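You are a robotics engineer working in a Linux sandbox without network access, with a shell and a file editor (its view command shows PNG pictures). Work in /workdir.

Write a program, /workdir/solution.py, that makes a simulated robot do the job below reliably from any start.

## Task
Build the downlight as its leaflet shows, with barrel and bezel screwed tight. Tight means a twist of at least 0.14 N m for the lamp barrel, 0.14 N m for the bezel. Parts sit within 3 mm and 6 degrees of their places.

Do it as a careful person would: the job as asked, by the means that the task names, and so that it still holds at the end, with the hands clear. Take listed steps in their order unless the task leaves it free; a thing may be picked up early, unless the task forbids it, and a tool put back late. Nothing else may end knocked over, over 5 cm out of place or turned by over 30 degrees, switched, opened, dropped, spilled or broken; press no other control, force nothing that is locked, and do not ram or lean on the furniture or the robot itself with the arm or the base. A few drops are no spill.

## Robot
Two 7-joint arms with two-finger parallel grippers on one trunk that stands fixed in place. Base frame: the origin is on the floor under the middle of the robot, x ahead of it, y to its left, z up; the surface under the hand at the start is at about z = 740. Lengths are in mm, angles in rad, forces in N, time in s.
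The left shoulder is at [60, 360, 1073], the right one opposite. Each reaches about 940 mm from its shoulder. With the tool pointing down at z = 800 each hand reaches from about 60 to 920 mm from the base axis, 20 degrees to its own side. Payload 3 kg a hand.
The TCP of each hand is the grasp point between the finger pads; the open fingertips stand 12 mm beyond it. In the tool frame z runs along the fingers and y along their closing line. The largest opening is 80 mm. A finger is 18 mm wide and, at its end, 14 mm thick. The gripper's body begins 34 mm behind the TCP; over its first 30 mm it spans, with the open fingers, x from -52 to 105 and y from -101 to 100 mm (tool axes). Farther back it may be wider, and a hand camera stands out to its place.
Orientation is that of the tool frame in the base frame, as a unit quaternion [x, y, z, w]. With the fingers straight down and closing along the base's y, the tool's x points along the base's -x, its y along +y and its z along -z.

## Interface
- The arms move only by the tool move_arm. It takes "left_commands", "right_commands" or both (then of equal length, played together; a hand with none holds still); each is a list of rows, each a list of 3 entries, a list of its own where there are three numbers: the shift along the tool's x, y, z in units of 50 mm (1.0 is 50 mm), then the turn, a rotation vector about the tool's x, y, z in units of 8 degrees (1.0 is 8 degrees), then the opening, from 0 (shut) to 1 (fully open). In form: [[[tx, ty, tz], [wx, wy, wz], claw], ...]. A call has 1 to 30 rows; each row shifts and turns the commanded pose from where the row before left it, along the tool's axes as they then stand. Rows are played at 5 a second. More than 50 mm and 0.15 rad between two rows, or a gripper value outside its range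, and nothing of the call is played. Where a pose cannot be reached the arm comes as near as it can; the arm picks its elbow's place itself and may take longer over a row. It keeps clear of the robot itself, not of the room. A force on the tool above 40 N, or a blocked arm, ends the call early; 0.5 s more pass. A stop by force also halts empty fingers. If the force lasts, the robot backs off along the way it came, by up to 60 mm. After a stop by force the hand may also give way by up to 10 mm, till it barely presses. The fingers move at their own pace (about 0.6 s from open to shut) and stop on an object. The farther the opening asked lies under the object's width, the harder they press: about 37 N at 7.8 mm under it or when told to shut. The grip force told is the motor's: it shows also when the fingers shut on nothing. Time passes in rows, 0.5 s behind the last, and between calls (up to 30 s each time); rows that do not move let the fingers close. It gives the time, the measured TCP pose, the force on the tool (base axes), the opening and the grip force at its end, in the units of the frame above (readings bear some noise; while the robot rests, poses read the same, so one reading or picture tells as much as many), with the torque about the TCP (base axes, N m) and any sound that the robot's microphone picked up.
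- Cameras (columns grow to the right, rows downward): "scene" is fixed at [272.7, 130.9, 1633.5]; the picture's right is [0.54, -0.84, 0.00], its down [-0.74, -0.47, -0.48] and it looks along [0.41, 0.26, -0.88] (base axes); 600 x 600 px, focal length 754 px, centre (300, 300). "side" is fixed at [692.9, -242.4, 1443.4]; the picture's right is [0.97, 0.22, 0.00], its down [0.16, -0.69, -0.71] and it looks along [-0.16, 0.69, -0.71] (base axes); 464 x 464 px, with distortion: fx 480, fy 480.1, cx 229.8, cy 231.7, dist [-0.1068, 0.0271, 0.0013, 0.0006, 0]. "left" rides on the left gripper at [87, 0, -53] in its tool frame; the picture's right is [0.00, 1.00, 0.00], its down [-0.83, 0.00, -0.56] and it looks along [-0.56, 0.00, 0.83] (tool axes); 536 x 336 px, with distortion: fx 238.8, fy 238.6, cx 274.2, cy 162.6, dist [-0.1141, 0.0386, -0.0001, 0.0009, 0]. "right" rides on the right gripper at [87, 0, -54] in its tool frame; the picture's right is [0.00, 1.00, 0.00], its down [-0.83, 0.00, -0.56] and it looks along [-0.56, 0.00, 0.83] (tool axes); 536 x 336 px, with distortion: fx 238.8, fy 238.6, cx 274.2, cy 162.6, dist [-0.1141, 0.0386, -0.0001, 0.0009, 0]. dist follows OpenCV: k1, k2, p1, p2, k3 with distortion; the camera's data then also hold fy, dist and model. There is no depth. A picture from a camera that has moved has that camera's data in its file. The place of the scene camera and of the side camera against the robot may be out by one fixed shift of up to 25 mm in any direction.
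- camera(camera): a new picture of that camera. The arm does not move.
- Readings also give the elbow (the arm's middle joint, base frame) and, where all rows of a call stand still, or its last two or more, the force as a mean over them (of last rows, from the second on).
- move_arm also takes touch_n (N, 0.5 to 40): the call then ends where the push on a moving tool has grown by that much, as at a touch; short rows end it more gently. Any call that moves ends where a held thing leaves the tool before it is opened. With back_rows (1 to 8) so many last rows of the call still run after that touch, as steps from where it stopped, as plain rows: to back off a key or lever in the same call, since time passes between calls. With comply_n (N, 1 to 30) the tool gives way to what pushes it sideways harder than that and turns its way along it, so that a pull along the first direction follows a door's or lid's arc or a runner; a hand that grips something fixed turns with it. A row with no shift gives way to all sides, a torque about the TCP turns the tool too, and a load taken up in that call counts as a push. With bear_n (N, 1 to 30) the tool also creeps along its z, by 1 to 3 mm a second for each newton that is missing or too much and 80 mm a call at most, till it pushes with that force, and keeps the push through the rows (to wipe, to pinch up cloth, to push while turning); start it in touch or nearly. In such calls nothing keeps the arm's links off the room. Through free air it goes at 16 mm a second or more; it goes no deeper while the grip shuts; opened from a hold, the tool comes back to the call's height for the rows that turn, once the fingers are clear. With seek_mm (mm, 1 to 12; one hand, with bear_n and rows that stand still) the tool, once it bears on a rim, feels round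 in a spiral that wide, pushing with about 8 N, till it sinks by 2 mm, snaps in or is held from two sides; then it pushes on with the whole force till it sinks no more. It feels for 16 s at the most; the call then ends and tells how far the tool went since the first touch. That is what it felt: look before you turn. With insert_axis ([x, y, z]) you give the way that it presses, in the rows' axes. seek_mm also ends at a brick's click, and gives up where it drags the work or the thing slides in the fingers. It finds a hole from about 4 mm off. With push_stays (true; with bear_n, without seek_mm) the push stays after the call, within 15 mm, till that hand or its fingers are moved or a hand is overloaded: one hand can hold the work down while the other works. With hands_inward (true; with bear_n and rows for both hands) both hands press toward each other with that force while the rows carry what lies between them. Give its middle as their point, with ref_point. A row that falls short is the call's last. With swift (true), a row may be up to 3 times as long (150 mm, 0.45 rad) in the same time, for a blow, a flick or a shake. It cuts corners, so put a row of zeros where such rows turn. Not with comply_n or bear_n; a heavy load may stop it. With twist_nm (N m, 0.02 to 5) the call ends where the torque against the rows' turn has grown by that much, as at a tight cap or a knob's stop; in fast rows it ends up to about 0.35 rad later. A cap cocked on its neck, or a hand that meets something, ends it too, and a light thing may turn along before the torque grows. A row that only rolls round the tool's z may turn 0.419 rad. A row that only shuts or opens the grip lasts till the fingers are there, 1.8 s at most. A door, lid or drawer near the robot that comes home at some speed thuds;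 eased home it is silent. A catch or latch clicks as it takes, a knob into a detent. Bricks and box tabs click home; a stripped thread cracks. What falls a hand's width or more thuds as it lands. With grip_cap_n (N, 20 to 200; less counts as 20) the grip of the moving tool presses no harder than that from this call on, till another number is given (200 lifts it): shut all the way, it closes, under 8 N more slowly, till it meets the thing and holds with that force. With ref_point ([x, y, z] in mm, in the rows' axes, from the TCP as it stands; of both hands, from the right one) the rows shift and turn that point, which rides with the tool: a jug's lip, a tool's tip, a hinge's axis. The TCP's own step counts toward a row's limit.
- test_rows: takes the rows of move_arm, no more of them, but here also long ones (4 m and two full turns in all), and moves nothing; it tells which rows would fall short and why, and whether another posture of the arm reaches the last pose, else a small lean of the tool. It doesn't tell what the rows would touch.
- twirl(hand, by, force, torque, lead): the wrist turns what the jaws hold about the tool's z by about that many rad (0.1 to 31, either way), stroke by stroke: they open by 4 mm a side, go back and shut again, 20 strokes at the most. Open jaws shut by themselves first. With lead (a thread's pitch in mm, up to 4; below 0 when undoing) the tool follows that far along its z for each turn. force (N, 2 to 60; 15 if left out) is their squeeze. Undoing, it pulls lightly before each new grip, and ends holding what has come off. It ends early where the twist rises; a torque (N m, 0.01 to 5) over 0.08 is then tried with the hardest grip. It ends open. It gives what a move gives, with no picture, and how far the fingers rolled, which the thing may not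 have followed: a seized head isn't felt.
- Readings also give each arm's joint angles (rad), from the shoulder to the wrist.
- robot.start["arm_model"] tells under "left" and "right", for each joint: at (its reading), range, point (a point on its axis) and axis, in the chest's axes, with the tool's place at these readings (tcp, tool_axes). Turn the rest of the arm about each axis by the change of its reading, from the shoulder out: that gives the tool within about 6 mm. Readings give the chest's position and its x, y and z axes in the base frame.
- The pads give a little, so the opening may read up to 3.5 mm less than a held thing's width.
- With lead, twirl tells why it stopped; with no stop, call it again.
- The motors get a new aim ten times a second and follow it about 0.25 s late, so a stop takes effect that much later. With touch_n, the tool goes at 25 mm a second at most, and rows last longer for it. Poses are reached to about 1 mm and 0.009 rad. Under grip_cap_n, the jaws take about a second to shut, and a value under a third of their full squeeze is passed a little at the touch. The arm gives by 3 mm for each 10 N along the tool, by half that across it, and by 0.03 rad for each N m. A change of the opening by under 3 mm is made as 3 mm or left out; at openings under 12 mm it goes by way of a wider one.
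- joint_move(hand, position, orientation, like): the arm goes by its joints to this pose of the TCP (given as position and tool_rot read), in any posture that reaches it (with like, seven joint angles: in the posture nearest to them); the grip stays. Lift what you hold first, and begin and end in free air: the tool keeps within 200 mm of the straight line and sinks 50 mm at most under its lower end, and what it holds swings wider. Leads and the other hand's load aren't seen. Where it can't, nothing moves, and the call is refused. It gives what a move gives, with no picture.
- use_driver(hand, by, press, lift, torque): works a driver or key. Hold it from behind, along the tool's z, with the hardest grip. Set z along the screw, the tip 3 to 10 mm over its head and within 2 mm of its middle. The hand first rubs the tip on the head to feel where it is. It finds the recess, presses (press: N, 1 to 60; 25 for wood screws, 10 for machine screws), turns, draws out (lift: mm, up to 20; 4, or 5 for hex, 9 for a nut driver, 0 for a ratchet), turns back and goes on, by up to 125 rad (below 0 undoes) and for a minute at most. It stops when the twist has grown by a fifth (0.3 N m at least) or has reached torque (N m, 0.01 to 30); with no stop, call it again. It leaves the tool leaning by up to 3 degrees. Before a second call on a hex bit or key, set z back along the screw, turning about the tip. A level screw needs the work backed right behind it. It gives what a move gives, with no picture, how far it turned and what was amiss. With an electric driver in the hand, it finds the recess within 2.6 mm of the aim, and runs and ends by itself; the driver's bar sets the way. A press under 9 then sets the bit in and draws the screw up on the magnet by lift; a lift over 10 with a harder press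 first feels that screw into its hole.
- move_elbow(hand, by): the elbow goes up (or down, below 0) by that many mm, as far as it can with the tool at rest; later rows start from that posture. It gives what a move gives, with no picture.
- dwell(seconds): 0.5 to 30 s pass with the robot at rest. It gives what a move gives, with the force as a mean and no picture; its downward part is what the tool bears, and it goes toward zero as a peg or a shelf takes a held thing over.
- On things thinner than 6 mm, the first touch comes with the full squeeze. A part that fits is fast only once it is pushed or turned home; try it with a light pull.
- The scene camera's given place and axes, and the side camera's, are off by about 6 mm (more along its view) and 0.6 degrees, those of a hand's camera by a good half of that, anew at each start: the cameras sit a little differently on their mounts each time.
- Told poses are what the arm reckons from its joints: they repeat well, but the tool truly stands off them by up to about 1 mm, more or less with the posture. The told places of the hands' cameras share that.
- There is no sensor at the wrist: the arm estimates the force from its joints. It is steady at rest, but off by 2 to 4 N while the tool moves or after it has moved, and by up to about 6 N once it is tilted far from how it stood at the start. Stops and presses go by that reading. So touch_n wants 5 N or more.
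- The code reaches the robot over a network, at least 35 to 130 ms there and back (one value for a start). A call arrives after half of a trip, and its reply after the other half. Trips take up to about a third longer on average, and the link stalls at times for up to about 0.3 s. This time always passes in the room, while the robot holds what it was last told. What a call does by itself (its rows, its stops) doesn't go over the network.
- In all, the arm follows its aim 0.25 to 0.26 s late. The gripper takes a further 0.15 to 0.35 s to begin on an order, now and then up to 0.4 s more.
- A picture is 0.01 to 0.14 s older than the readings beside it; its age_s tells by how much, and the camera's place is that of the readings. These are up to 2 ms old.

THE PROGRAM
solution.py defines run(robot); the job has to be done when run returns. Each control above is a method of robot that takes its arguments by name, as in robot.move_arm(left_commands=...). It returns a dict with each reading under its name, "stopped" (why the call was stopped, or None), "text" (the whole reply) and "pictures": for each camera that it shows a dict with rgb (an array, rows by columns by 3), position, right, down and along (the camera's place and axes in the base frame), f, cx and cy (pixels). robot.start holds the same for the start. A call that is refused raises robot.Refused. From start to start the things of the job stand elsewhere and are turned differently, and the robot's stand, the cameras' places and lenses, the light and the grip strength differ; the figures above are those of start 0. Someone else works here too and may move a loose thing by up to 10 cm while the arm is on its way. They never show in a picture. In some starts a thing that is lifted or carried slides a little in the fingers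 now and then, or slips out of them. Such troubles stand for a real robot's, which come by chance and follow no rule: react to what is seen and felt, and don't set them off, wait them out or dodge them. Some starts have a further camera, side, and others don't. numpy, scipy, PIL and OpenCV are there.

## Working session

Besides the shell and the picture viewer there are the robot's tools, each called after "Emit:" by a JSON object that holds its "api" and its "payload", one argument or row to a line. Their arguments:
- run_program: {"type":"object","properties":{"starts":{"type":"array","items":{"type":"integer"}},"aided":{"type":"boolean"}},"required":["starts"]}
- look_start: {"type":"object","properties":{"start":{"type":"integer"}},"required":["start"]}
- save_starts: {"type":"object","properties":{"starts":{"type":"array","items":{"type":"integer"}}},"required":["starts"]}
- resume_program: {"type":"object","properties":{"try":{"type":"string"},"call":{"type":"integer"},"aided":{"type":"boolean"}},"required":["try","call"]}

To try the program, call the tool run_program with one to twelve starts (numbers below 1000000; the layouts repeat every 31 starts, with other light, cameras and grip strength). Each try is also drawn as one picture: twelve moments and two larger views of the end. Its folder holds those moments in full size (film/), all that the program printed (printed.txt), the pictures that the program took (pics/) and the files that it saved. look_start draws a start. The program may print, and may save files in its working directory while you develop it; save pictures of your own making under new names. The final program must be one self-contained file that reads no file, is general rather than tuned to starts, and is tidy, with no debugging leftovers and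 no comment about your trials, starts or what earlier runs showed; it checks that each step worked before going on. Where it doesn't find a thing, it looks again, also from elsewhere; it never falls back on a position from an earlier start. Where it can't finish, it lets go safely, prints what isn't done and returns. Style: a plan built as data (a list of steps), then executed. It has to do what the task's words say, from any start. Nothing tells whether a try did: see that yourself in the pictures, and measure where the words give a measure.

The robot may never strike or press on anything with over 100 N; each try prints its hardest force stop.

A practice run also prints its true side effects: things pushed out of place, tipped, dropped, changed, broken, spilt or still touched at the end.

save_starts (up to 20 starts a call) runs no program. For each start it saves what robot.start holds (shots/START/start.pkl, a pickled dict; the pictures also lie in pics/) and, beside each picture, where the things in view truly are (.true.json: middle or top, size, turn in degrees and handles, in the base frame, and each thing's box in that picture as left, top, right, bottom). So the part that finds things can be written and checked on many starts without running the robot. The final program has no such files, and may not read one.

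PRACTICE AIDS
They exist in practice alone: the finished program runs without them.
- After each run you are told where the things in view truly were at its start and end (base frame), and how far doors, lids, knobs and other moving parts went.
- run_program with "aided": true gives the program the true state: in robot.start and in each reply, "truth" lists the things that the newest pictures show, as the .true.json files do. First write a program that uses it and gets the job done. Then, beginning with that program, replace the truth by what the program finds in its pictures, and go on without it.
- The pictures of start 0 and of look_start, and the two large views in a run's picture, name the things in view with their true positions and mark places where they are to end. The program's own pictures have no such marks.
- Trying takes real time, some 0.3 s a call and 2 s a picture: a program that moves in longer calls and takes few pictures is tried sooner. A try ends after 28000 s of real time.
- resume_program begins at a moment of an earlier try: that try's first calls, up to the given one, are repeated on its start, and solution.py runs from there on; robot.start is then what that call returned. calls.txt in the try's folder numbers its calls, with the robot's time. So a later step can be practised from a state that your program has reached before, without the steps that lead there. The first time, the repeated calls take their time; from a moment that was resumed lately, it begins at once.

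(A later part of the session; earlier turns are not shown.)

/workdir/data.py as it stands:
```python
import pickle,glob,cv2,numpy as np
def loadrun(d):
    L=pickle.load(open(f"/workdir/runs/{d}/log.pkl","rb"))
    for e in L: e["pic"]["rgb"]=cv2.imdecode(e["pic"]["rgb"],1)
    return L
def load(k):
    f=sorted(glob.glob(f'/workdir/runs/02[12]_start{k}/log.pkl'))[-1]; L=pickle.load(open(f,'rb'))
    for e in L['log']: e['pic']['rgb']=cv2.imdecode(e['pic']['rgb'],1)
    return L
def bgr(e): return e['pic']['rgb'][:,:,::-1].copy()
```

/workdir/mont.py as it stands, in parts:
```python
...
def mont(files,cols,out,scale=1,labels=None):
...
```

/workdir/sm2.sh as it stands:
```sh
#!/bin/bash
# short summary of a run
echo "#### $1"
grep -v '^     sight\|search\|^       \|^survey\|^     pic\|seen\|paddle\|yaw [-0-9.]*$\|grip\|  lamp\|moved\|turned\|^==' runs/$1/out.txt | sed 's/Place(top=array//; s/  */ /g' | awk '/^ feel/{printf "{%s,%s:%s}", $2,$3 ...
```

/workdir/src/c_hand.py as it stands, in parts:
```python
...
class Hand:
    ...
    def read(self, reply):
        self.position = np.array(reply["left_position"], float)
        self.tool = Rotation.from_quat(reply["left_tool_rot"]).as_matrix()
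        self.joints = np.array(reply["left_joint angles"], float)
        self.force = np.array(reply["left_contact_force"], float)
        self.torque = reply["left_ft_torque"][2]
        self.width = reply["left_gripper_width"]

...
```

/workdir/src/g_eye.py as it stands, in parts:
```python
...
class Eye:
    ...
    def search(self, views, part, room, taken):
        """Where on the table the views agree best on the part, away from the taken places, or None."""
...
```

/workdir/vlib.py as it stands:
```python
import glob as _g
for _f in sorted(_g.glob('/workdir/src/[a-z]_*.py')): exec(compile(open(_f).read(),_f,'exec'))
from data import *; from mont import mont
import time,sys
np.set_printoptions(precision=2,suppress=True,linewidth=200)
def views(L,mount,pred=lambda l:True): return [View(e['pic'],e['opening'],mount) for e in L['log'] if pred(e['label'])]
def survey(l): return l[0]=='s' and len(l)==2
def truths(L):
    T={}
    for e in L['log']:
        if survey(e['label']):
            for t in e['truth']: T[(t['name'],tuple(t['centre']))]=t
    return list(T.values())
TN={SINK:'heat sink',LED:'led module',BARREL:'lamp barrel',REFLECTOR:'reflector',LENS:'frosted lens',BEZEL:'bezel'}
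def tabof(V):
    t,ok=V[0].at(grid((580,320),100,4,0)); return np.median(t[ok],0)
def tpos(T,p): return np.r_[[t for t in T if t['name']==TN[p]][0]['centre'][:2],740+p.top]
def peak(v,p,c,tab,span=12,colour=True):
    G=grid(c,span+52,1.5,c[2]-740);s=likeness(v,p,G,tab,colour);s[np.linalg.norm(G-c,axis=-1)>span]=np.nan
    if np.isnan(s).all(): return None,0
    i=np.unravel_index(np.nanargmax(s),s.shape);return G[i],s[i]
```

```bash
cd /workdir && for k in 17 13 9 15; do ./sm2.sh 030_start$k | cut -c1-420 | grep -v '^ lies\|^$' | head -22; done; grep -A6 'take bezel' runs/030_start14/out.txt | head -8 | cut -c1-200; python3 - <<'E'
from vlib import *
import re
L=loadrun('030_start14'); t=open('runs/030_start14/out.txt').read()
i=int(re.search(r'take bezel.*?pic (\d+)',t,re.S).group(1))
mont([bgr(L[i]),bgr(L[i+1]),bgr(L[i+2]),bgr(L[i+3])],2,'pics/m.png',1.3)
E
```

```text
#### 030_start17
room 544.0 844.0 432.0
mount heat sink [0.07 2.23 5.95 0.69 0.37 0.2 ] [ 0.76 0.36 -0.06] 6 [0.47 0.03 0.42 0.42 0.19 0.48]
site [4.0, 24.0, -14.0, 9.0, -0.0, 14.0] (array([644., 174., 780.]), 90) 20.0
take first clip [72. 0. -0.5] put {0.0,0.0:0.9}
take second clip [71. 10. -0.5] put {0.0,0.0:10.7}{-0.9,0.0:9.8}{0.9,0.0:0.4}
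take LED module [ 0. 0. -0.5] LOST the LED module is not where it was
take LED module [ 0. 0. -0.5] put {0.0,0.0:-0.3}
take barrel [-60. 0. -0.5]  STOP move_arm stopped in row 5 (left hand): the held thing left the tool; the commanded pose is now the measured one time_s: 261.0 left_position: [683.8, 379.2, 882.8] l
LOST the barrel slips out of the fingers
take barrel [90. 0. -0.5] put {0.0,0.0:-4.3}{-0.9,0.0:2.4}{0.9,0.0:-4.6}{0.0,-0.9:3.1}{0.0,0.9:3.2}{-0.9,-0.9:3.9}{-0.9,0.9:-4.5}{0.9,-0.9:3.1}{0.9,0.9:-3.7}{-1.8,0.0:3.9}{1.8,0.0:3.2}{-1.8,-0.9:3.9}{-1.8,0.9:3.3}{1.8,-0.9:4.1}{1.8,0.9:-4.5}{0.0,-1.8:3.4}{0.0,1.8:3.2}{-0.9,-1.8:3.9}{-0.9,1.8:3.3}{0.9,-1.8:4.1}{0.9,1.8:-4.5}lay down [539. 354. 740.] [90. 0. -0.5]
LOST the barrel does not go on as it is held
take barrel [ 0. 0. -0.5] put {0.0,0.0:-4.2}{-0.9,0.0:-4.3}{0.9,0.0:2.6}{0.0,-0.9:3.5}{0.0,0.9:3.4}{-0.9,-0.9:4.0}{-0.9,0.9:3.9}{0.9,-0.9:-4.3}{0.9,0.9:3.2}{-1.8,0.0:3.4}{1.8,0.0:-3.4}{-1.8,-0.9:4.1}{-1.8,0.9:3.9}{1.8,-0.9:4.0}{1.8,0.9:-3.8}{0.0,-1.8:4.0}{0.0,1.8:3.4}{-0.9,-1.8:4.1}{-0.9,1.8:4.1}{0.9,-1.8:3.3}{0.9,1.8:4.1}lay down [539. 354. 740.] [ 0. 0. -0.5]
LOST the barrel does not go on as it is held
take barrel [ 0. 0. -0.5] put <s6.2 0.18><s4.4 0.23>{0.0,0.0:11.1}<s4.8 0.2>{-0.9,0.0:10.6}<s3.0 0.22>{0.9,0.0:12.4}<s4.2 0.21>{0.0,-0.9:11.0}<s4.4 0.22>{0.0,0.9:10.9}<s3.0 0.23>{-0.9,-0.9:12.2}<s4.4 0.23>{-0.9,0.9:10.8} STOP move_arm stopped in row 1 (left hand): the force on the tool changed by as much as was asked; the commanded pose now lies on the row's line, as far along as the too
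<s4.2 0.24>{0.9,-0.9:11.1}<s4.4 0.23>{0.9,0.9:10.8}<s4.2 0.21>{-1.8,0.0:10.9} STOP move_arm stopped in row 1 (left hand): the force on the tool changed by as much as was asked; the commanded pose now lies on the row's line, as far along as the too
<s4.4 0.24>{1.8,0.0:10.7}<s2.8 0.22>{-1.8,-0.9:12.3}<s4.2 0.24>{-1.8,0.9:10.7} STOP move_arm stopped in row 1 (left hand): the force on the tool changed by as much as was asked; the commanded pose now lies on the row's line, as far along as the too
<s4.0 0.24>{1.8,-0.9:10.9}<s3.8 0.23>{1.8,0.9:11.1}<s3.8 0.2>{0.0,-1.8:11.0}<s4.0 0.22>{0.0,1.8:10.9}<s4.4 0.21>{-0.9,-1.8:10.4}<s4.2 0.24>{-0.9,1.8:10.5} STOP move_arm stopped in row 1 (left hand): the force on the tool changed by as much as was asked; the commanded pose now lies on the row's line, as far along as the too
<s4.0 0.23>{0.9,-1.8:10.9} STOP move_arm stopped in row 1 (left hand): the force on the tool changed by as much as was asked; the commanded pose now lies on the row's line, as far along as the too
<s3.8 0.23>{0.9,1.8:10.9}lay down [539. 354. 740.] [ 0. 0.34 -0.5 ]
 STOP move_arm stopped in row 1 (left hand): the force on the tool changed by as much as was asked; the commanded pose now lies on the row's line, as far along as the too
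LOST the barrel does not go on as it is held
#### 030_start13
room 544.0 813.9932432432432 428.0
mount heat sink [-1.6 1.21 -0.32 -0.02 0.58 0.46] [-0.28 -0.74 -0.58] 6 [0.11 0.2 0.28 0.12 0.04 0.23]
site [12.0, 12.0, 12.0, 12.0, 12.0, 12.0] (array([663.99, 134. , 780. ]), 90) 20.0
take first clip [63. 10. -0.5] put  travel gap 14.2 None [723.42 115.16 806.5 -9.56 10. -0.5 ]
{0.0,0.0:0.1}
take second clip [63. 0. -0.5] put {0.0,0.0:-0.0}
take LED module [-45. 0. -0.5] put {0.0,0.0:-0.7}
take barrel [15. 0. -0.5] put {0.0,0.0:-0.4}
screw [60. 0. -0.5] 69.3 68.6 68.3 67.6 67.3 67.1 66.2 66.0 65.8 65.5 65.4 65.2 T25:0.303/39 
take reflector [ 0. 0. -0.5] put {0.0,0.0:-1.0}
take lens [ 0. 0. -0.5] put {0.0,0.0:-0.3}
take bezel [ 0. 0. -0.5] put {0.0,0.0:-0.2}
screw [60. 0. -0.5] 84.4 83.9 83.4 82.8 82.2 82.0 81.7 81.6 81.3 81.1 80.7 80.4 80.4 80.4 T25:0.262/39 
#### 030_start9
room 592.0 816.0 380.0
mount heat sink [ 2.28 0.24 -0.56 -0.33 -0.07 0.26] [ 0.43 -0.62 -0.3 ] 6 [0.42 0.51 0.3 0.45]
site [11.0, -8.0, 30.0, 3.0, 30.0, 30.0] (array([646., 302., 780.]), 90) 20.0
LOST the heat sink is not where it should be
site [-14.0, 3.0, -28.0, 10.0, -4.0, 10.0] (array([526., 322., 780.]), 90) 20.0
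take heat sink [-60. 0. -0.5] 
take first clip [-78. 0. -0.5] put {0.0,0.0:10.2}{-0.9,0.0:10.4}{0.9,0.0:1.3}shift second clip [14. 0. -0.5] 39.0 29.0
lay down [661. 302. 740.] [120. 0. -0.5]
take second clip [30. 0. -0.5] put {0.0,0.0:3.0}
take LED module [60. 0. -0.5] put {0.0,0.0:-0.0}
take barrel [45. 0. -0.5] put {0.0,0.0:0.0}
screw [60. 0. -0.5] 69.7 69.0 68.5 68.1 67.8 67.3 66.4 66.3 66.1 65.9 65.8 65.8 T25:0.361/39 
take reflector [ 0. 0. -0.5] put {0.0,0.0:12.1}{-0.9,0.0:11.8}{0.9,0.0:-1.5}
take lens [75. 0. -0.5] put {0.0,0.0:-0.3}
take bezel [ 0. 0. -0.5] put {0.0,0.0:-0.6}
screw [60. 0. -0.5] 84.7 84.2 83.6 83.2 82.8 82.4 82.0 81.4 81.4 80.9 80.6 80.8 T25:0.16/0 T27:0.366/91 
#### 030_start15
room 544.0 722.6130303030303 328.0
mount heat sink [-2.12 1.77 3.71 -0.24 -0.01 -0.85] [-0.96 0.5 -0.5 ] 6 [0.11 0.11 0.07 0.14 0.29 0.3 ]
site [26.0, 26.0, 26.0, 26.0, 26.0, 26.0] (array([502.61, 374. , 780. ]), 90) 20.0
take first clip [66. 0. -0.5] put {0.0,0.0:9.9}{-0.9,0.0:10.0}{0.9,0.0:-0.1}
take second clip [-115. -30. -0.5]  STOP move_arm stopped in row 2 (left hand): the force on the tool changed by as much as was asked; the commanded pose now lies on the row's line, as far along as the too
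LOST something is in the way to the second clip
shift second clip [-25. 0. -0.5] 39.0 29.0
lay down [392.61 254. 740. ] [90. 0. -0.5]
take second clip [ 3. 0. -0.5] put {0.0,0.0:0.2}
take LED module [-15. 0. -0.5] put {0.0,0.0:-0.5}
take barrel [75. 0. -0.5] put {0.0,0.0:-0.0}
screw [60. 0. -0.5] 69.7 69.4 68.8 68.2 67.7 67.3 66.7 66.5 66.3 66.1 65.6 65.8 T25:0.292/38 
take reflector [ 0. 0. -0.5] put {0.0,0.0:-0.5}
take lens [ 0. 0. -0.5] put {0.0,0.0:-0.0}
take bezel [ 0. 0. -0.5] put {0.0,0.0:-0.2}
screw [60. 0. -0.5] 85.0 84.2 83.9 83.2 83.1 82.3 82.0 81.7 81.5 81.3 81.0 80.8 T25:0.264/37 
take bezel [-60.   30.   -0.5]
     pic 78 call 570 ('sink', 523, 353, 763, -69, 0) ('module', 523, 353, 784, 110, 0) ('clip', 540, 309, 762, -69, 4) ('clip', 507, 397, 762, 111, 4) ('reflector', 523, 353, 800, 127, 0) ('lens', 524
     sight bezel -0.0 None
LOST the bezel is not where it was
     pic 79 call 575 ('sink', 523, 353, 763, -69, 0) ('module', 523, 353, 784, 110, 0) ('clip', 540, 309, 762, -69, 4) ('clip', 507, 397, 762, 111, 4) ('reflector', 523, 353, 800, 127, 0) ('lens', 524
     pic 80 call 579 ('sink', 523, 353, 763, -69, 0) ('module', 523, 353, 784, 110, 0) ('clip', 540, 309, 762, -69, 4) ('clip', 507, 397, 762, 111, 4) ('reflector', 523, 353, 800, 127, 0) ('lens', 524
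     pic 81 call 582 ('sink', 523, 353, 763, -69, 0) ('module', 523, 353, 784, 110, 0) ('clip', 540, 309, 762, -69, 4) ('clip', 507, 397, 762, 111, 4) ('reflector', 523, 353, 800, 127, 0) ('lens', 524
--
```

View /workdir/pics/m.png

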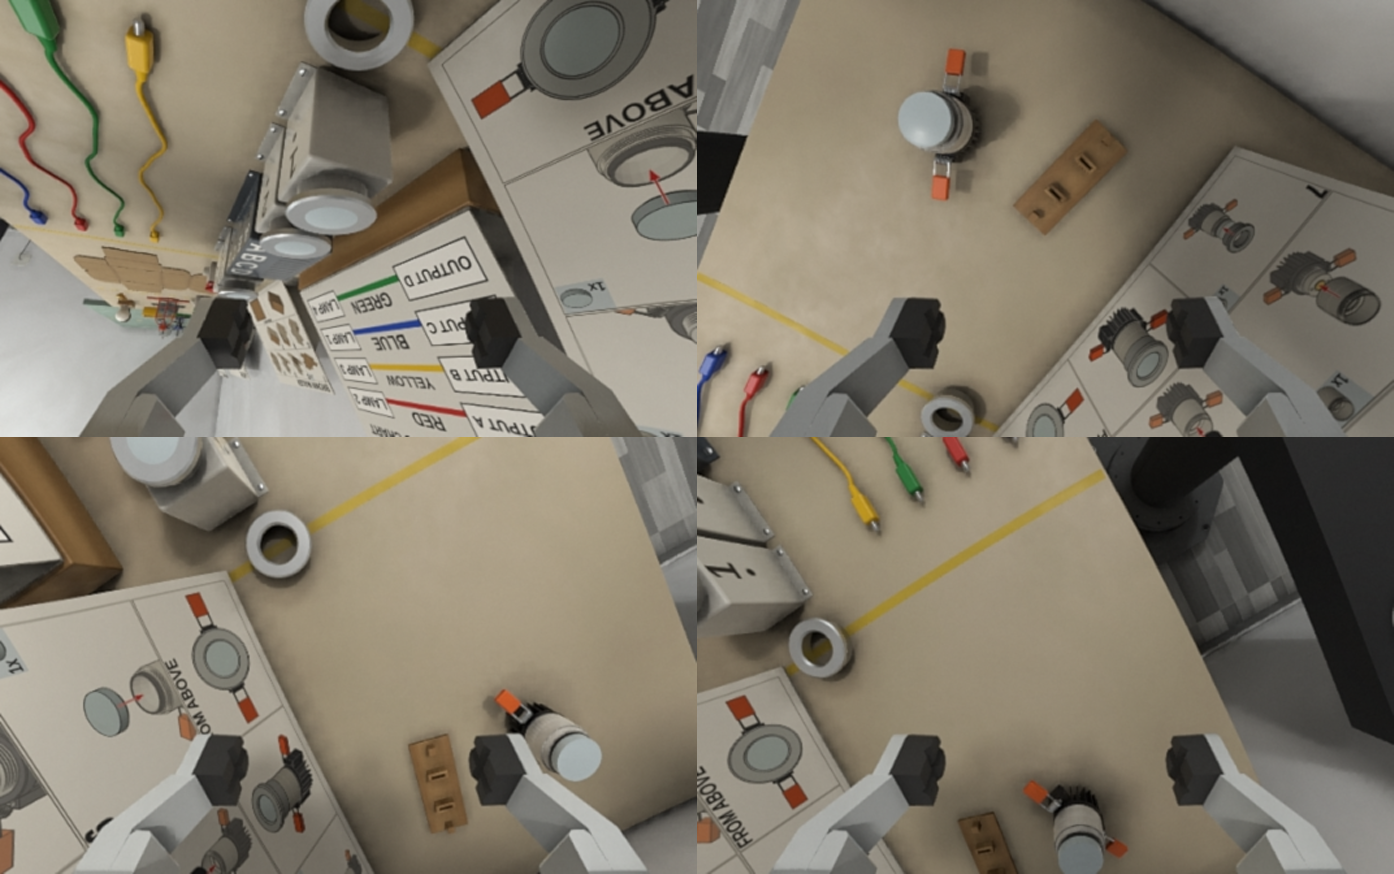

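```bash
cd /workdir && wc -l src/*.py && cat src/a_head.py src/b_arm.py src/c_hand.py src/d_room.py
```

```text
  142 src/a_head.py
   83 src/b_arm.py
   87 src/c_hand.py
  139 src/d_room.py
   49 src/e_view.py
  186 src/f_find.py
   95 src/g_eye.py
  211 src/h_scout.py
  461 src/i_job.py
 1453 total
"""Builds the downlight with the left arm, guided by the camera on its hand."""
from contextlib import suppress
from dataclasses import dataclass, replace
from itertools import combinations, product

import cv2
import numpy as np
from scipy import ndimage
from scipy.optimize import least_squares
from scipy.spatial.transform import Rotation
from scipy.stats import siegelslopes

TABLE = 740.0
UP = np.array([0.0, 0.0, 1.0])
CAMERA = np.array([87.0, 0.0, -53.0])
CAMERA_AXES = np.array([[0.0, -0.83, -0.56], [1.0, 0.0, 0.0], [0.0, -0.56, 0.83]])
TIP = 13.0
LEAFLET_LEAN = np.radians(36)
SWIVELS = (-1.3, -0.9, -0.5, -0.1, 0.3)
SWIVEL_PER_TURN = 0.0036
SHOULDER = np.array([60.0, 360.0])
YAWS = np.arange(-180, 181, 15)
HOP = np.array([150, 150, 150, 60, 30, 0.6])
# A finger's outline with a margin: z in the tool frame, inner and outer y from its pad.
FINGER_OUTLINE = np.array([(17, -3, 18), (-8, -3, 22), (-25, -3, 34), (-45, -12, 40)])


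class Failed(Exception):
    """A step cannot be finished."""


class Lost(Exception):
    """Something is not where it was thought to be: the table has to be looked over again."""


def heading(yaw):
    """The level unit vector that points to yaw (degrees)."""
    return np.array([np.cos(np.radians(yaw)), np.sin(np.radians(yaw)), 0.0])


def attitude(yaw, pitch=0.0):
    """Tool axes for fingers down and the camera facing yaw; pitch swings the fingers that way."""
    return Rotation.from_euler("ZY", [yaw, -pitch], degrees=True).as_matrix() @ np.diag([-1.0, 1.0, -1.0])


SPOKES = np.array([heading(angle) for angle in range(0, 360, 6)])


def bearing(vector):
    return np.degrees(np.arctan2(vector[1], vector[0]))


def apart(one, other):
    """The distance between points as seen from above."""
    return np.linalg.norm(np.asarray(one)[..., :2] - np.asarray(other)[..., :2], axis=-1)


def at_height(point, height):
    return np.array([point[0], point[1], TABLE + height])


def wrap(angle, period=360.0):
    return (angle + period / 2) % period - period / 2


def both_ways(yaw):
    """The yaws of the hand that lie along a line."""
    return wrap(yaw, 180) + np.array([-180, 0, 180])


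def turned(points, yaw):
    cos, sin, _ = heading(yaw)
    return points @ np.array([[cos, sin, 0], [-sin, cos, 0], [0, 0, 1]])


def drum(radius, *heights):
    return np.concatenate([radius * SPOKES + height * UP for height in heights])


def block(xs, ys, zs):
    return np.array([(x, y, z) for x in xs for y in ys for z in zs], float)


# ---------------------------------------------------------------- the parts


@dataclass(frozen=True, eq=False)
class Edge:
    """The outline of convex solids, given from the centre of a part's top."""
    solids: tuple
    contrast: int = 0             # 1 where it is lighter outside, -1 where darker, 0 for either
    cover: np.ndarray = None      # a solid that hides some of it
    slack: tuple = (9, 9, 9, 4)   # how freely a fit may shift it (mm), turn it (degrees) and widen it (pixels)


@dataclass(frozen=True, eq=False)
class Part:
    """A part as it stands on the table. Heights count from its foot."""
    name: str
    radius: float
    top: float
    edge: Edge = None
    rims: tuple = ()    # radii of the edges on its top
    rings: tuple = ()   # bands of its top: radii, and the ranges of lightness and of warmth against the table


ANY = (-9, 9)
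SINK = Part("heat sink", 33, 40, Edge((drum(20, 0, -7.5),), -1), (20,),
            (((0, 16), (0.05, 0.9), (-0.32, -0.08)), ((22, 26), (-9, -0.33), ANY)))
LED = Part("LED module", 17, 7.5, Edge((drum(17, 0),)), (17, 6.5),
           (((0, 4), ANY, (0.25, 9)), ((10, 15), (0, 0.6), (-0.25, 0))))
BARREL = Part("barrel", 24, 34, Edge((drum(20.2, 0),), 1), (20.5, 22.5),
              (((0, 16), (-9, -0.55), ANY), ((21, 23), (-0.2, 0.3), (-0.2, -0.07)), ((25, 28), (-0.5, 0), (-0.08, 0.3))))
REFLECTOR = Part("reflector", 20, 20, Edge((drum(20, 0, -20),), 1), (20,),
                 (((4, 14), (-0.65, -0.1), (-0.25, 0.3)), ((18, 22), (-0.9, -0.38), ANY)))
LENS = Part("lens", 20, 12, Edge((drum(19.7, 0),)), (20,),
            (((0, 16), (0.05, 0.5), (-0.4, -0.26)), ((22, 26), (-0.35, 0.1), (-0.1, 0.3))))
BEZEL = Part("bezel", 30, 21, Edge((drum(17, -1.7),), 1), (17, 30),
             (((0, 13), (-9, -0.5), ANY), ((20, 27), (0, 0.8), (-0.3, -0.1))))
CLIPS = (Part("first clip", 13, 20), Part("second clip", 13, 20))
ROUND = (LED, LENS, SINK, BEZEL, BARREL, REFLECTOR)
POCKETS = Edge(tuple(block((20 * side, 32 * side), (-9, 9), (-16, -40)) for side in (-1, 1)), 1,
               np.r_[drum(25, -8, -40), drum(20, 0)], (0.03, 0.03, 30, 1))
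# A clip is reckoned from the middle of its orange paddle, with x to the paddle's tip and the leg pointing down.
PADDLE = block((-10.2, 10.2), (-7, 7), (-2.7, 2.7))
STEEL = np.r_[block(range(-24, -12, 2), (-6.2, 6.2), [0]), block([-27], (-6.5, 0, 6.5), range(-14, 0, 2))]
CLIP_LENGTH, CLIP_MIDDLE = 39.0, -9.3
PADDLE_REACH, PADDLE_HEIGHT = 55.4, 28.0   # of a clip in the heat sink


@dataclass(frozen=True)
class Lie:
    """A way in which a clip comes to rest: the height that its paddle seems to be at, its tilt and its roll."""
    height: float
    tilt: float = 0
    roll: float = 0


LEVEL = Lie(20)
LIES = (LEVEL, Lie(7.7, 16), Lie(10.5, 0, 90), Lie(10.5, 0, -90), Lie(5, 0, 180))


# ---------------------------------------------------------------- the arm's shape and reach

# Spheres round the links of the upright left arm: joint, x, y, z from the shoulder, radius.
LINKS = np.array([
    (1, 0, -70, 0, 65), (1, 0, 0, 130, 62), (2, 0, 0, 200, 58), (2, 40, -30, 280, 62), (2, 82, -58, 316, 64),
    (3, 82, 58, 316, 64), (3, 40, 30, 360, 62), (3, 0, 0, 410, 58), (4, 0, 0, 470, 58), (4, 0, -30, 520, 52),
    (4, 0, -70, 580, 35), (4, 0, -80, 640, 40), (4, 0, -72, 700, 62), (4, 0, -20, 700, 55), (5, 0, 12, 700, 54),
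    (5, -88, 0, 700, 52), (5, -88, 0, 655, 50), (6, -88, 0, 770, 46)], float)
# Spheres round the gripper's body and camera: x, y, z in the tool frame, radius.
BODY = np.array(
    [(x, y, -43, 9) for x in (-12, 12) for y in np.linspace(-93, 93, 9)]
    + [(x, y, -100, 10) for x in (-20, 20) for y in (-92, 92)]
    + [(-42, y, z, 10) for y in (-8, 8) for z in (-53, -72)]
    + [(x, y, z, 8) for x in (85, 105) for y in (-8, 8) for z in (-54, -76)] + [(55, 0, -66, 18)], float)
# Spheres round one finger, with y counted from its pad.
FINGER = np.array([(x, y, z, 4) for x in (-5, 5) for y, z in ((4, 9), (10, 9), (12, -2), (18, -14), (23, -26))], float)


class Kinematics:
    """The left arm's model. Its methods take many postures at once."""

    def __init__(self, start):
        model = start["arm_model"]["left"]
        chest, axes = np.array(start["chest position"]), np.array(start["chest axes"])
        self.at, self.range = np.array(model["at"]), np.array(model["range"])
        self.point = chest + np.array(model["point"]) @ axes
        self.axis = np.array(model["axis"]) @ axes
        self.axis /= np.linalg.norm(self.axis, axis=1, keepdims=True)
        self.tcp, self.tool = chest + np.array(model["tcp"]) @ axes, (np.array(model["tool_axes"]) @ axes).T
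        self.shoulder = self.point[0]
        self.link = LINKS[:, 0].astype(int)
        turn, shift = self.frames(np.zeros((1, 7)))
        self.centres = np.einsum("kji,kj->ki", turn[0, self.link], self.shoulder + LINKS[:, 1:4] - shift[0, self.link])

    def frames(self, q):
        turn, shift = np.tile(np.eye(3), (len(q), 1, 1)), np.zeros((len(q), 3))
        turns, shifts = [], []
        for i in range(7):
            step = Rotation.from_rotvec(np.outer(q[:, i] - self.at[i], self.axis[i])).as_matrix()
            shift = shift + np.einsum("nij,nj->ni", turn, self.point[i] - step @ self.point[i])
            turn = turn @ step
            turns.append(turn)
            shifts.append(shift)
        return np.stack(turns, 1), np.stack(shifts, 1)

    def solve(self, position, yaw, pitch, swivel):
        """Joint angles for these poses with the third joint at swivel, and which of them are reached.

        Yaws a full turn apart count as different postures of the wrist."""
        position = np.atleast_2d(position)
        yaw, pitch, swivel, _ = np.broadcast_arrays(yaw, pitch, swivel, position[:, 0])
        want = Rotation.from_euler("ZY", np.c_[yaw, -pitch], degrees=True).as_matrix() @ attitude(0)
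        away = position - self.shoulder
        azimuth = np.arctan2(away[:, 1], away[:, 0])
        q = np.tile([0.0, 0.5, 0.0, 2.0, 0.0, 0.7, 0.0], (len(yaw), 1))
        q[:, 0], q[:, 2], q[:, 4] = -azimuth - 0.9 * swivel, swivel, -0.6 * swivel
        q[:, 6] = np.radians(yaw) - azimuth + 0.6 * swivel
        free = [0, 1, 3, 4, 5, 6]
        for _ in range(25):
            turn, shift = self.frames(q)
            tcp = turn[:, 6] @ self.tcp + shift[:, 6]
            twist = Rotation.from_matrix(want @ (turn[:, 6] @ self.tool).transpose(0, 2, 1)).as_rotvec()
            error = np.c_[(position - tcp) / 300, twist]
            if np.abs(error).max() < 1e-4:
                break
            axis = np.einsum("nkij,kj->nki", turn, self.axis)
            lever = tcp[:, None] - np.einsum("nkij,kj->nki", turn, self.point) - shift
            rate = np.concatenate([np.cross(axis, lever) / 300, axis], 2)[:, free]
            step = np.linalg.solve(rate @ rate.transpose(0, 2, 1) + 1e-4 * np.eye(6), rate @ error[..., None])[..., 0]
            q[:, free] += step * np.minimum(1, 0.4 / np.abs(step).max(1, keepdims=True).clip(1e-9))
            q = np.clip(q, self.range[:, 0] + 0.08, self.range[:, 1] - 0.08)
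        return q, np.abs(error).max(1) < 1e-3

    def spheres(self, q, opening):
        """Centres and radii of the spheres round the links, the gripper's body and the fingers."""
        turn, shift = self.frames(q)
        links = np.einsum("nkij,kj->nki", turn[:, self.link], self.centres) + shift[:, self.link]
        finger = FINGER + [0, opening / 2, 0, 0]
        hand = np.r_[BODY, finger, finger * [1, -1, 1, 1]]
        placed = np.einsum("nij,kj->nki", turn[:, 6], self.tcp + hand[:, :3] @ self.tool.T) + shift[:, 6, None]
        return np.concatenate([links, placed], 1), np.r_[LINKS[:, 4], hand[:, 3]]


@dataclass
class Hold:
    """How a part sits in the hand."""
    part: Part
    width: float
    corners: np.ndarray         # round it, in the tool frame
    twist: float = 0            # its yaw less that of the hand
    pitch: float = 0            # the hand's pitch at which it is level
    offset: np.ndarray = None   # its foot from the TCP at that pitch: forward, sideways, up
    view: "View" = None         # taken as it was gripped
    face: np.ndarray = None     # a grid over its top at that time


class Hand:
    """The left hand. Rows are relative, so it keeps track of the pose that it was last told."""

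    def __init__(self, robot):
        self.robot = robot
        self.opening, self.yaw = 80.0, 0.0
        self.hold = None
        self.read(robot.start)
        self.resync()

    def read(self, reply):
        self.position = np.array(reply["left_position"], float)
        self.tool = Rotation.from_quat(reply["left_tool_rot"]).as_matrix()
        self.joints = np.array(reply["left_joint angles"], float)
        self.force = np.array(reply["left_contact_force"], float)
        self.torque = reply["left_ft_torque"][2]
        self.width = reply["left_gripper_width"]

    def went_through(self, reply):
        """Takes in the reply to a move and tells whether it ran to its end."""
        self.read(reply)
        if reply["stopped"]:
            self.resync()
        if self.hold and (self.width < self.hold.width - 4 or "left the tool" in str(reply["stopped"])):
            name, self.hold = self.hold.part.name, None
            raise Lost(f"the {name} slips out of the fingers")
        return not reply["stopped"]

    def resync(self):
        self.aim, self.axes = self.position.copy(), self.tool.copy()
        self.yaw += wrap(np.degrees(np.arctan2(-self.tool[0, 1], self.tool[1, 1])) - self.yaw)
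        self.pitch = np.degrees(np.arctan2(self.tool[:, 2] @ heading(self.yaw), -self.tool[2, 2]))

    def rows(self, position, yaw, step):
        turn = Rotation.from_matrix(self.axes.T @ attitude(yaw, self.pitch)).as_rotvec()
        count = int(max(np.linalg.norm(position - self.aim) / step, np.linalg.norm(turn) / 0.145)) + 1
        rows = []
        for left in range(count, 0, -1):
            shift = np.round(self.axes.T @ (position - self.aim) / left, 1)
            self.aim = self.aim + self.axes @ shift
            self.axes = self.axes @ Rotation.from_rotvec(turn / count).as_matrix()
            rows.append([(shift / 50).tolist(), (np.degrees(turn) / count / 8).tolist(), self.opening / 80])
        self.yaw = yaw
        return rows

    def glide(self, *positions, yaw=None, step=25.0, **options):
        """Goes in straight lines through the positions. Returns False if it was stopped."""
        rows = [row for position in positions for row in self.rows(position, self.yaw if yaw is None else yaw, step)]
        for first in range(0, len(rows), 30):
            if not self.went_through(self.robot.move_arm(left_commands=rows[first:first + 30], **options)):
                return False
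        return True

    def jaws(self, opening):
        self.opening = float(np.clip(opening, 0, 80))
        self.went_through(self.robot.move_arm(left_commands=[[[0, 0, 0], [0, 0, 0], self.opening / 80]]))

    def hop(self, pose, joints):
        """Goes by the joints to a pose: x, y, z, yaw, pitch."""
        reply = self.robot.joint_move(hand="left", position=pose[:3].tolist(), like=joints.tolist(),
                                      orientation=Rotation.from_matrix(attitude(*pose[3:5])).as_quat().tolist())
        if not self.went_through(reply):
            raise Failed(f"the arm was stopped on its way ({reply['stopped']})")
        self.resync()
        self.yaw, self.pitch = pose[3:5]

    def park_other(self):
        """Takes the right hand out of the way."""
        start = self.robot.start
        way = np.array([450.0, -330.0, 1100.0]) - start["right_position"]
        shift = Rotation.from_quat(start["right_tool_rot"]).inv().apply(way) / 12 / 50
        self.robot.move_arm(right_commands=[[shift.tolist(), [0, 0, 0], 1.0]] * 12)


def carve(views, points, table, grain=5):
    """Which points of a grid some view shows the bare table through, and which are seen but hide it in all views.

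    What is narrower than grain steps of the grid is passed over."""
    bare, shown = np.zeros((2, *points.shape[:2]), bool)
    for view in views:
        tones, seen = view.at(points)
        light, warm, green = cv2.GaussianBlur(tones - table, (0, 0), 0.8).astype(np.float32).transpose(2, 0, 1)
        bare |= seen & (np.hypot(warm, 1.5 * green) < 0.06) & (light > -1)
        shown |= seen
    bare = ndimage.binary_closing(ndimage.binary_opening(bare), np.ones((grain, grain)))
    return bare, shown & ~bare


def posts(point, yaw, steps, radius, height):
    """A row of posts, these steps from a point along yaw."""
    return np.array([(*(point + step * heading(yaw))[:2], radius, height) for step in steps])


class Room:
    """What the arm must keep clear of. Things are posts: x, y, radius, height."""

    def __init__(self, wall):
        self.wall, self.front, self.back = wall, 0.0, 830.0
        self.planes = np.array([[0.0, -1.0, 0.0, wall]])
        self.posts = {}
        self.litter = np.zeros((0, 3))   # low things, which only matter where something is to be put down

    def chart(self, views, table):
        """Reads the wall, the leaflet, the table's front edge and the clutter off where the table is bare."""
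        points = grid((600, 300), 520, 4, 0)
        labels, _ = ndimage.label(carve(views, points, table)[0])
        bare = labels == np.bincount(labels[labels > 0]).argmax()
        x, y = points[..., 0], points[..., 1]
        self.wall = np.percentile(np.where(bare, y, 0).max(1)[np.abs(x[:, 0] - 580) < 120], 70)
        lanes = np.abs(y[0] - self.wall + 285) < 155
        self.front = np.median(np.where(bare, x, np.inf).min(0)[lanes])
        slant, offset = siegelslopes(np.where(bare, x, 0).max(0)[lanes], y[0, lanes])
        self.back = offset + slant * (self.wall - 285)
        leaflet = np.r_[np.array([-1, slant]) / np.hypot(1, slant) * np.cos(LEAFLET_LEAN), np.sin(LEAFLET_LEAN)]
        self.planes = np.array([[0, -1, 0, self.wall], [*leaflet, -leaflet @ [offset, 0, TABLE]]])
        self.posts.pop("clutter", None)
        region = self.on_table(points) & (y > self.wall - 680) & (x > self.front + 40)
        region &= self.gap(points.reshape(-1, 3), self.posts).reshape(x.shape) > 8
        low, high = (ndimage.binary_opening(region & carve(views, points + height * UP, table)[1], np.ones((8, 8)))
                     for height in (0, 70))
        clutter = ndimage.binary_propagation(low, mask=low | high)
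        feet = points[::3, ::3][clutter[::3, ::3]]
        self.posts["clutter"] = np.c_[feet[:, :2], np.tile([11, 100], (len(feet), 1))]
        self.litter = points[ndimage.binary_opening(region & carve(views, points, table, 1)[1], np.ones((3, 3)))][::4]

    def on_table(self, points):
        feet = points * [1, 1, 0] + TABLE * UP
        return ((feet @ self.planes[:, :3].T + self.planes[:, 3]).min(-1) > 10) & (points[..., 0] > self.front)

    def area(self, span, pitch, height):
        """A grid over the middle of the table."""
        return grid((self.back - 230, self.wall - 290), span, pitch, height)

    def gap(self, points, names):
        """How far the points are from the things named, as seen from above."""
        things = np.concatenate([np.zeros((0, 4)), *(self.posts[name] for name in names)])
        return (apart(points[:, None], things) - things[:, 2]).min(1, initial=1000)

    def margin(self, points):
        """How far the points are from being too near the bounds or the clutter for the hand to work there."""
        wall, leaflet = ((points * [1, 1, 0] + TABLE * UP) @ self.planes[:, :3].T + self.planes[:, 3]).T
        distance = apart(points, SHOULDER)
        return np.min([wall - 145, leaflet - 85, points[:, 0] - self.front - 60, distance - 340, 720 - distance,
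                       self.gap(points, ["clutter"]) - 85, apart(points[:, None], self.litter).min(1, initial=1000) - 40], 0)

    def clearance(self, centres, radii, spared=()):
        """The least gap between each set of spheres and the room. The fingers may touch the table and what is spared."""
        gap = (centres @ self.planes[:, :3].T + self.planes[:, 3]).min(-1) - radii
        underside, bulky = centres[..., 2] - radii - TABLE, np.arange(len(radii)) < len(LINKS) + len(BODY)
        gap = np.where(bulky, np.minimum(gap, underside), gap)
        for name, thing in self.posts.items():
            low = (underside < 150) & (bulky | (name not in spared))
            side = apart(centres[low][:, None], thing) - thing[:, 2]
            above = centres[low][:, 2:] - TABLE - thing[:, 3]
            distance = np.hypot(side.clip(0), above.clip(0)) + np.maximum(side, above).clip(None, 0)
            gap[low] = np.minimum(gap[low], distance.min(-1, initial=1000) - np.broadcast_to(radii, low.shape)[low])
        return gap.min(-1)


class Pilot:
    """Chooses postures and ways that keep the whole arm clear. A pose is x, y, z, yaw, pitch, swivel."""

    def __init__(self, hand):
        self.hand, self.arm = hand, Kinematics(hand.robot.start)
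        centres, radii = self.arm.spheres(hand.joints[None], 80)
        self.room = Room(max(530, (centres[0, :, 1] + radii).max() + 5))

    def check(self, poses, opening, spared=()):
        joints, reached = self.arm.solve(poses[:, :3], *poses[:, 3:].T)
        return joints, np.where(reached, self.room.clearance(*self.arm.spheres(joints, opening), spared), -100)

    def postures(self, stations, yaws, pitches, opening, spared=(), near=0, sweep=(0,)):
        """Each yaw, pitch and swivel that is clear at all of stations(yaw, pitch), the best first.

        sweep lists the clockwise turns that the hand is to make from there."""
        options = np.array(list(product(yaws, pitches, SWIVELS)), float).reshape(-1, 3)
        if not len(options):
            return options
        poses = np.array([[*station, yaw - turn, pitch, swivel + turn * SWIVEL_PER_TURN]
                          for yaw, pitch, swivel in options for station in stations(yaw, pitch) for turn in sweep])
        gap = self.check(poses, opening, spared)[1].reshape(len(options), -1).min(1)
        order = np.argsort(np.abs(options - [near, 0, -0.5]) @ [0.02, 0.4, 4] - gap.clip(None, 25))
        return options[order][gap[order] > 2]

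    def best(self, *wishes, **more):
        postures = self.postures(*wishes, **more)
        if not len(postures):
            raise Failed("there is no room for the hand")
        return postures[0]

    def travel(self, position, posture, spared=()):
        """Goes to a pose in short hops: straight if that is clear, else by way of the middle of the table."""
        hand, room = self.hand, self.room
        here, goal = np.r_[hand.position, hand.yaw, hand.pitch, hand.joints[2]], np.r_[position, posture]
        enough = min(15, self.check(np.array([here, goal]), hand.opening, spared)[1].min() - 1)
        middle = [room.back - 220, room.wall - 260, TABLE + 210]
        best = -np.inf
        for swivel in (None, -0.5, 0.0, 0.4, -0.9):
            via = [] if swivel is None else [np.r_[middle, end[3], 0, swivel] for end in (here, goal)]
            legs = zip([here, *via], [*via, goal])
            poses = np.concatenate([np.linspace(a, b, 3 * int((np.abs(b - a) / HOP).max()) + 4)[1:] for a, b in legs])
            joints, gaps = self.check(poses, hand.opening, spared)
            if gaps.min() > best:
                best, way = gaps.min(), zip(poses[2::3], joints[2::3])
            if best > max(enough, 2):
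                break
        if best < 15: print("   travel gap", round(best, 1), swivel, goal)  #DBG
        if best < 0:
            raise Failed("no clear way for the arm")
        for pose, joints in way:
            hand.hop(pose, joints)
```

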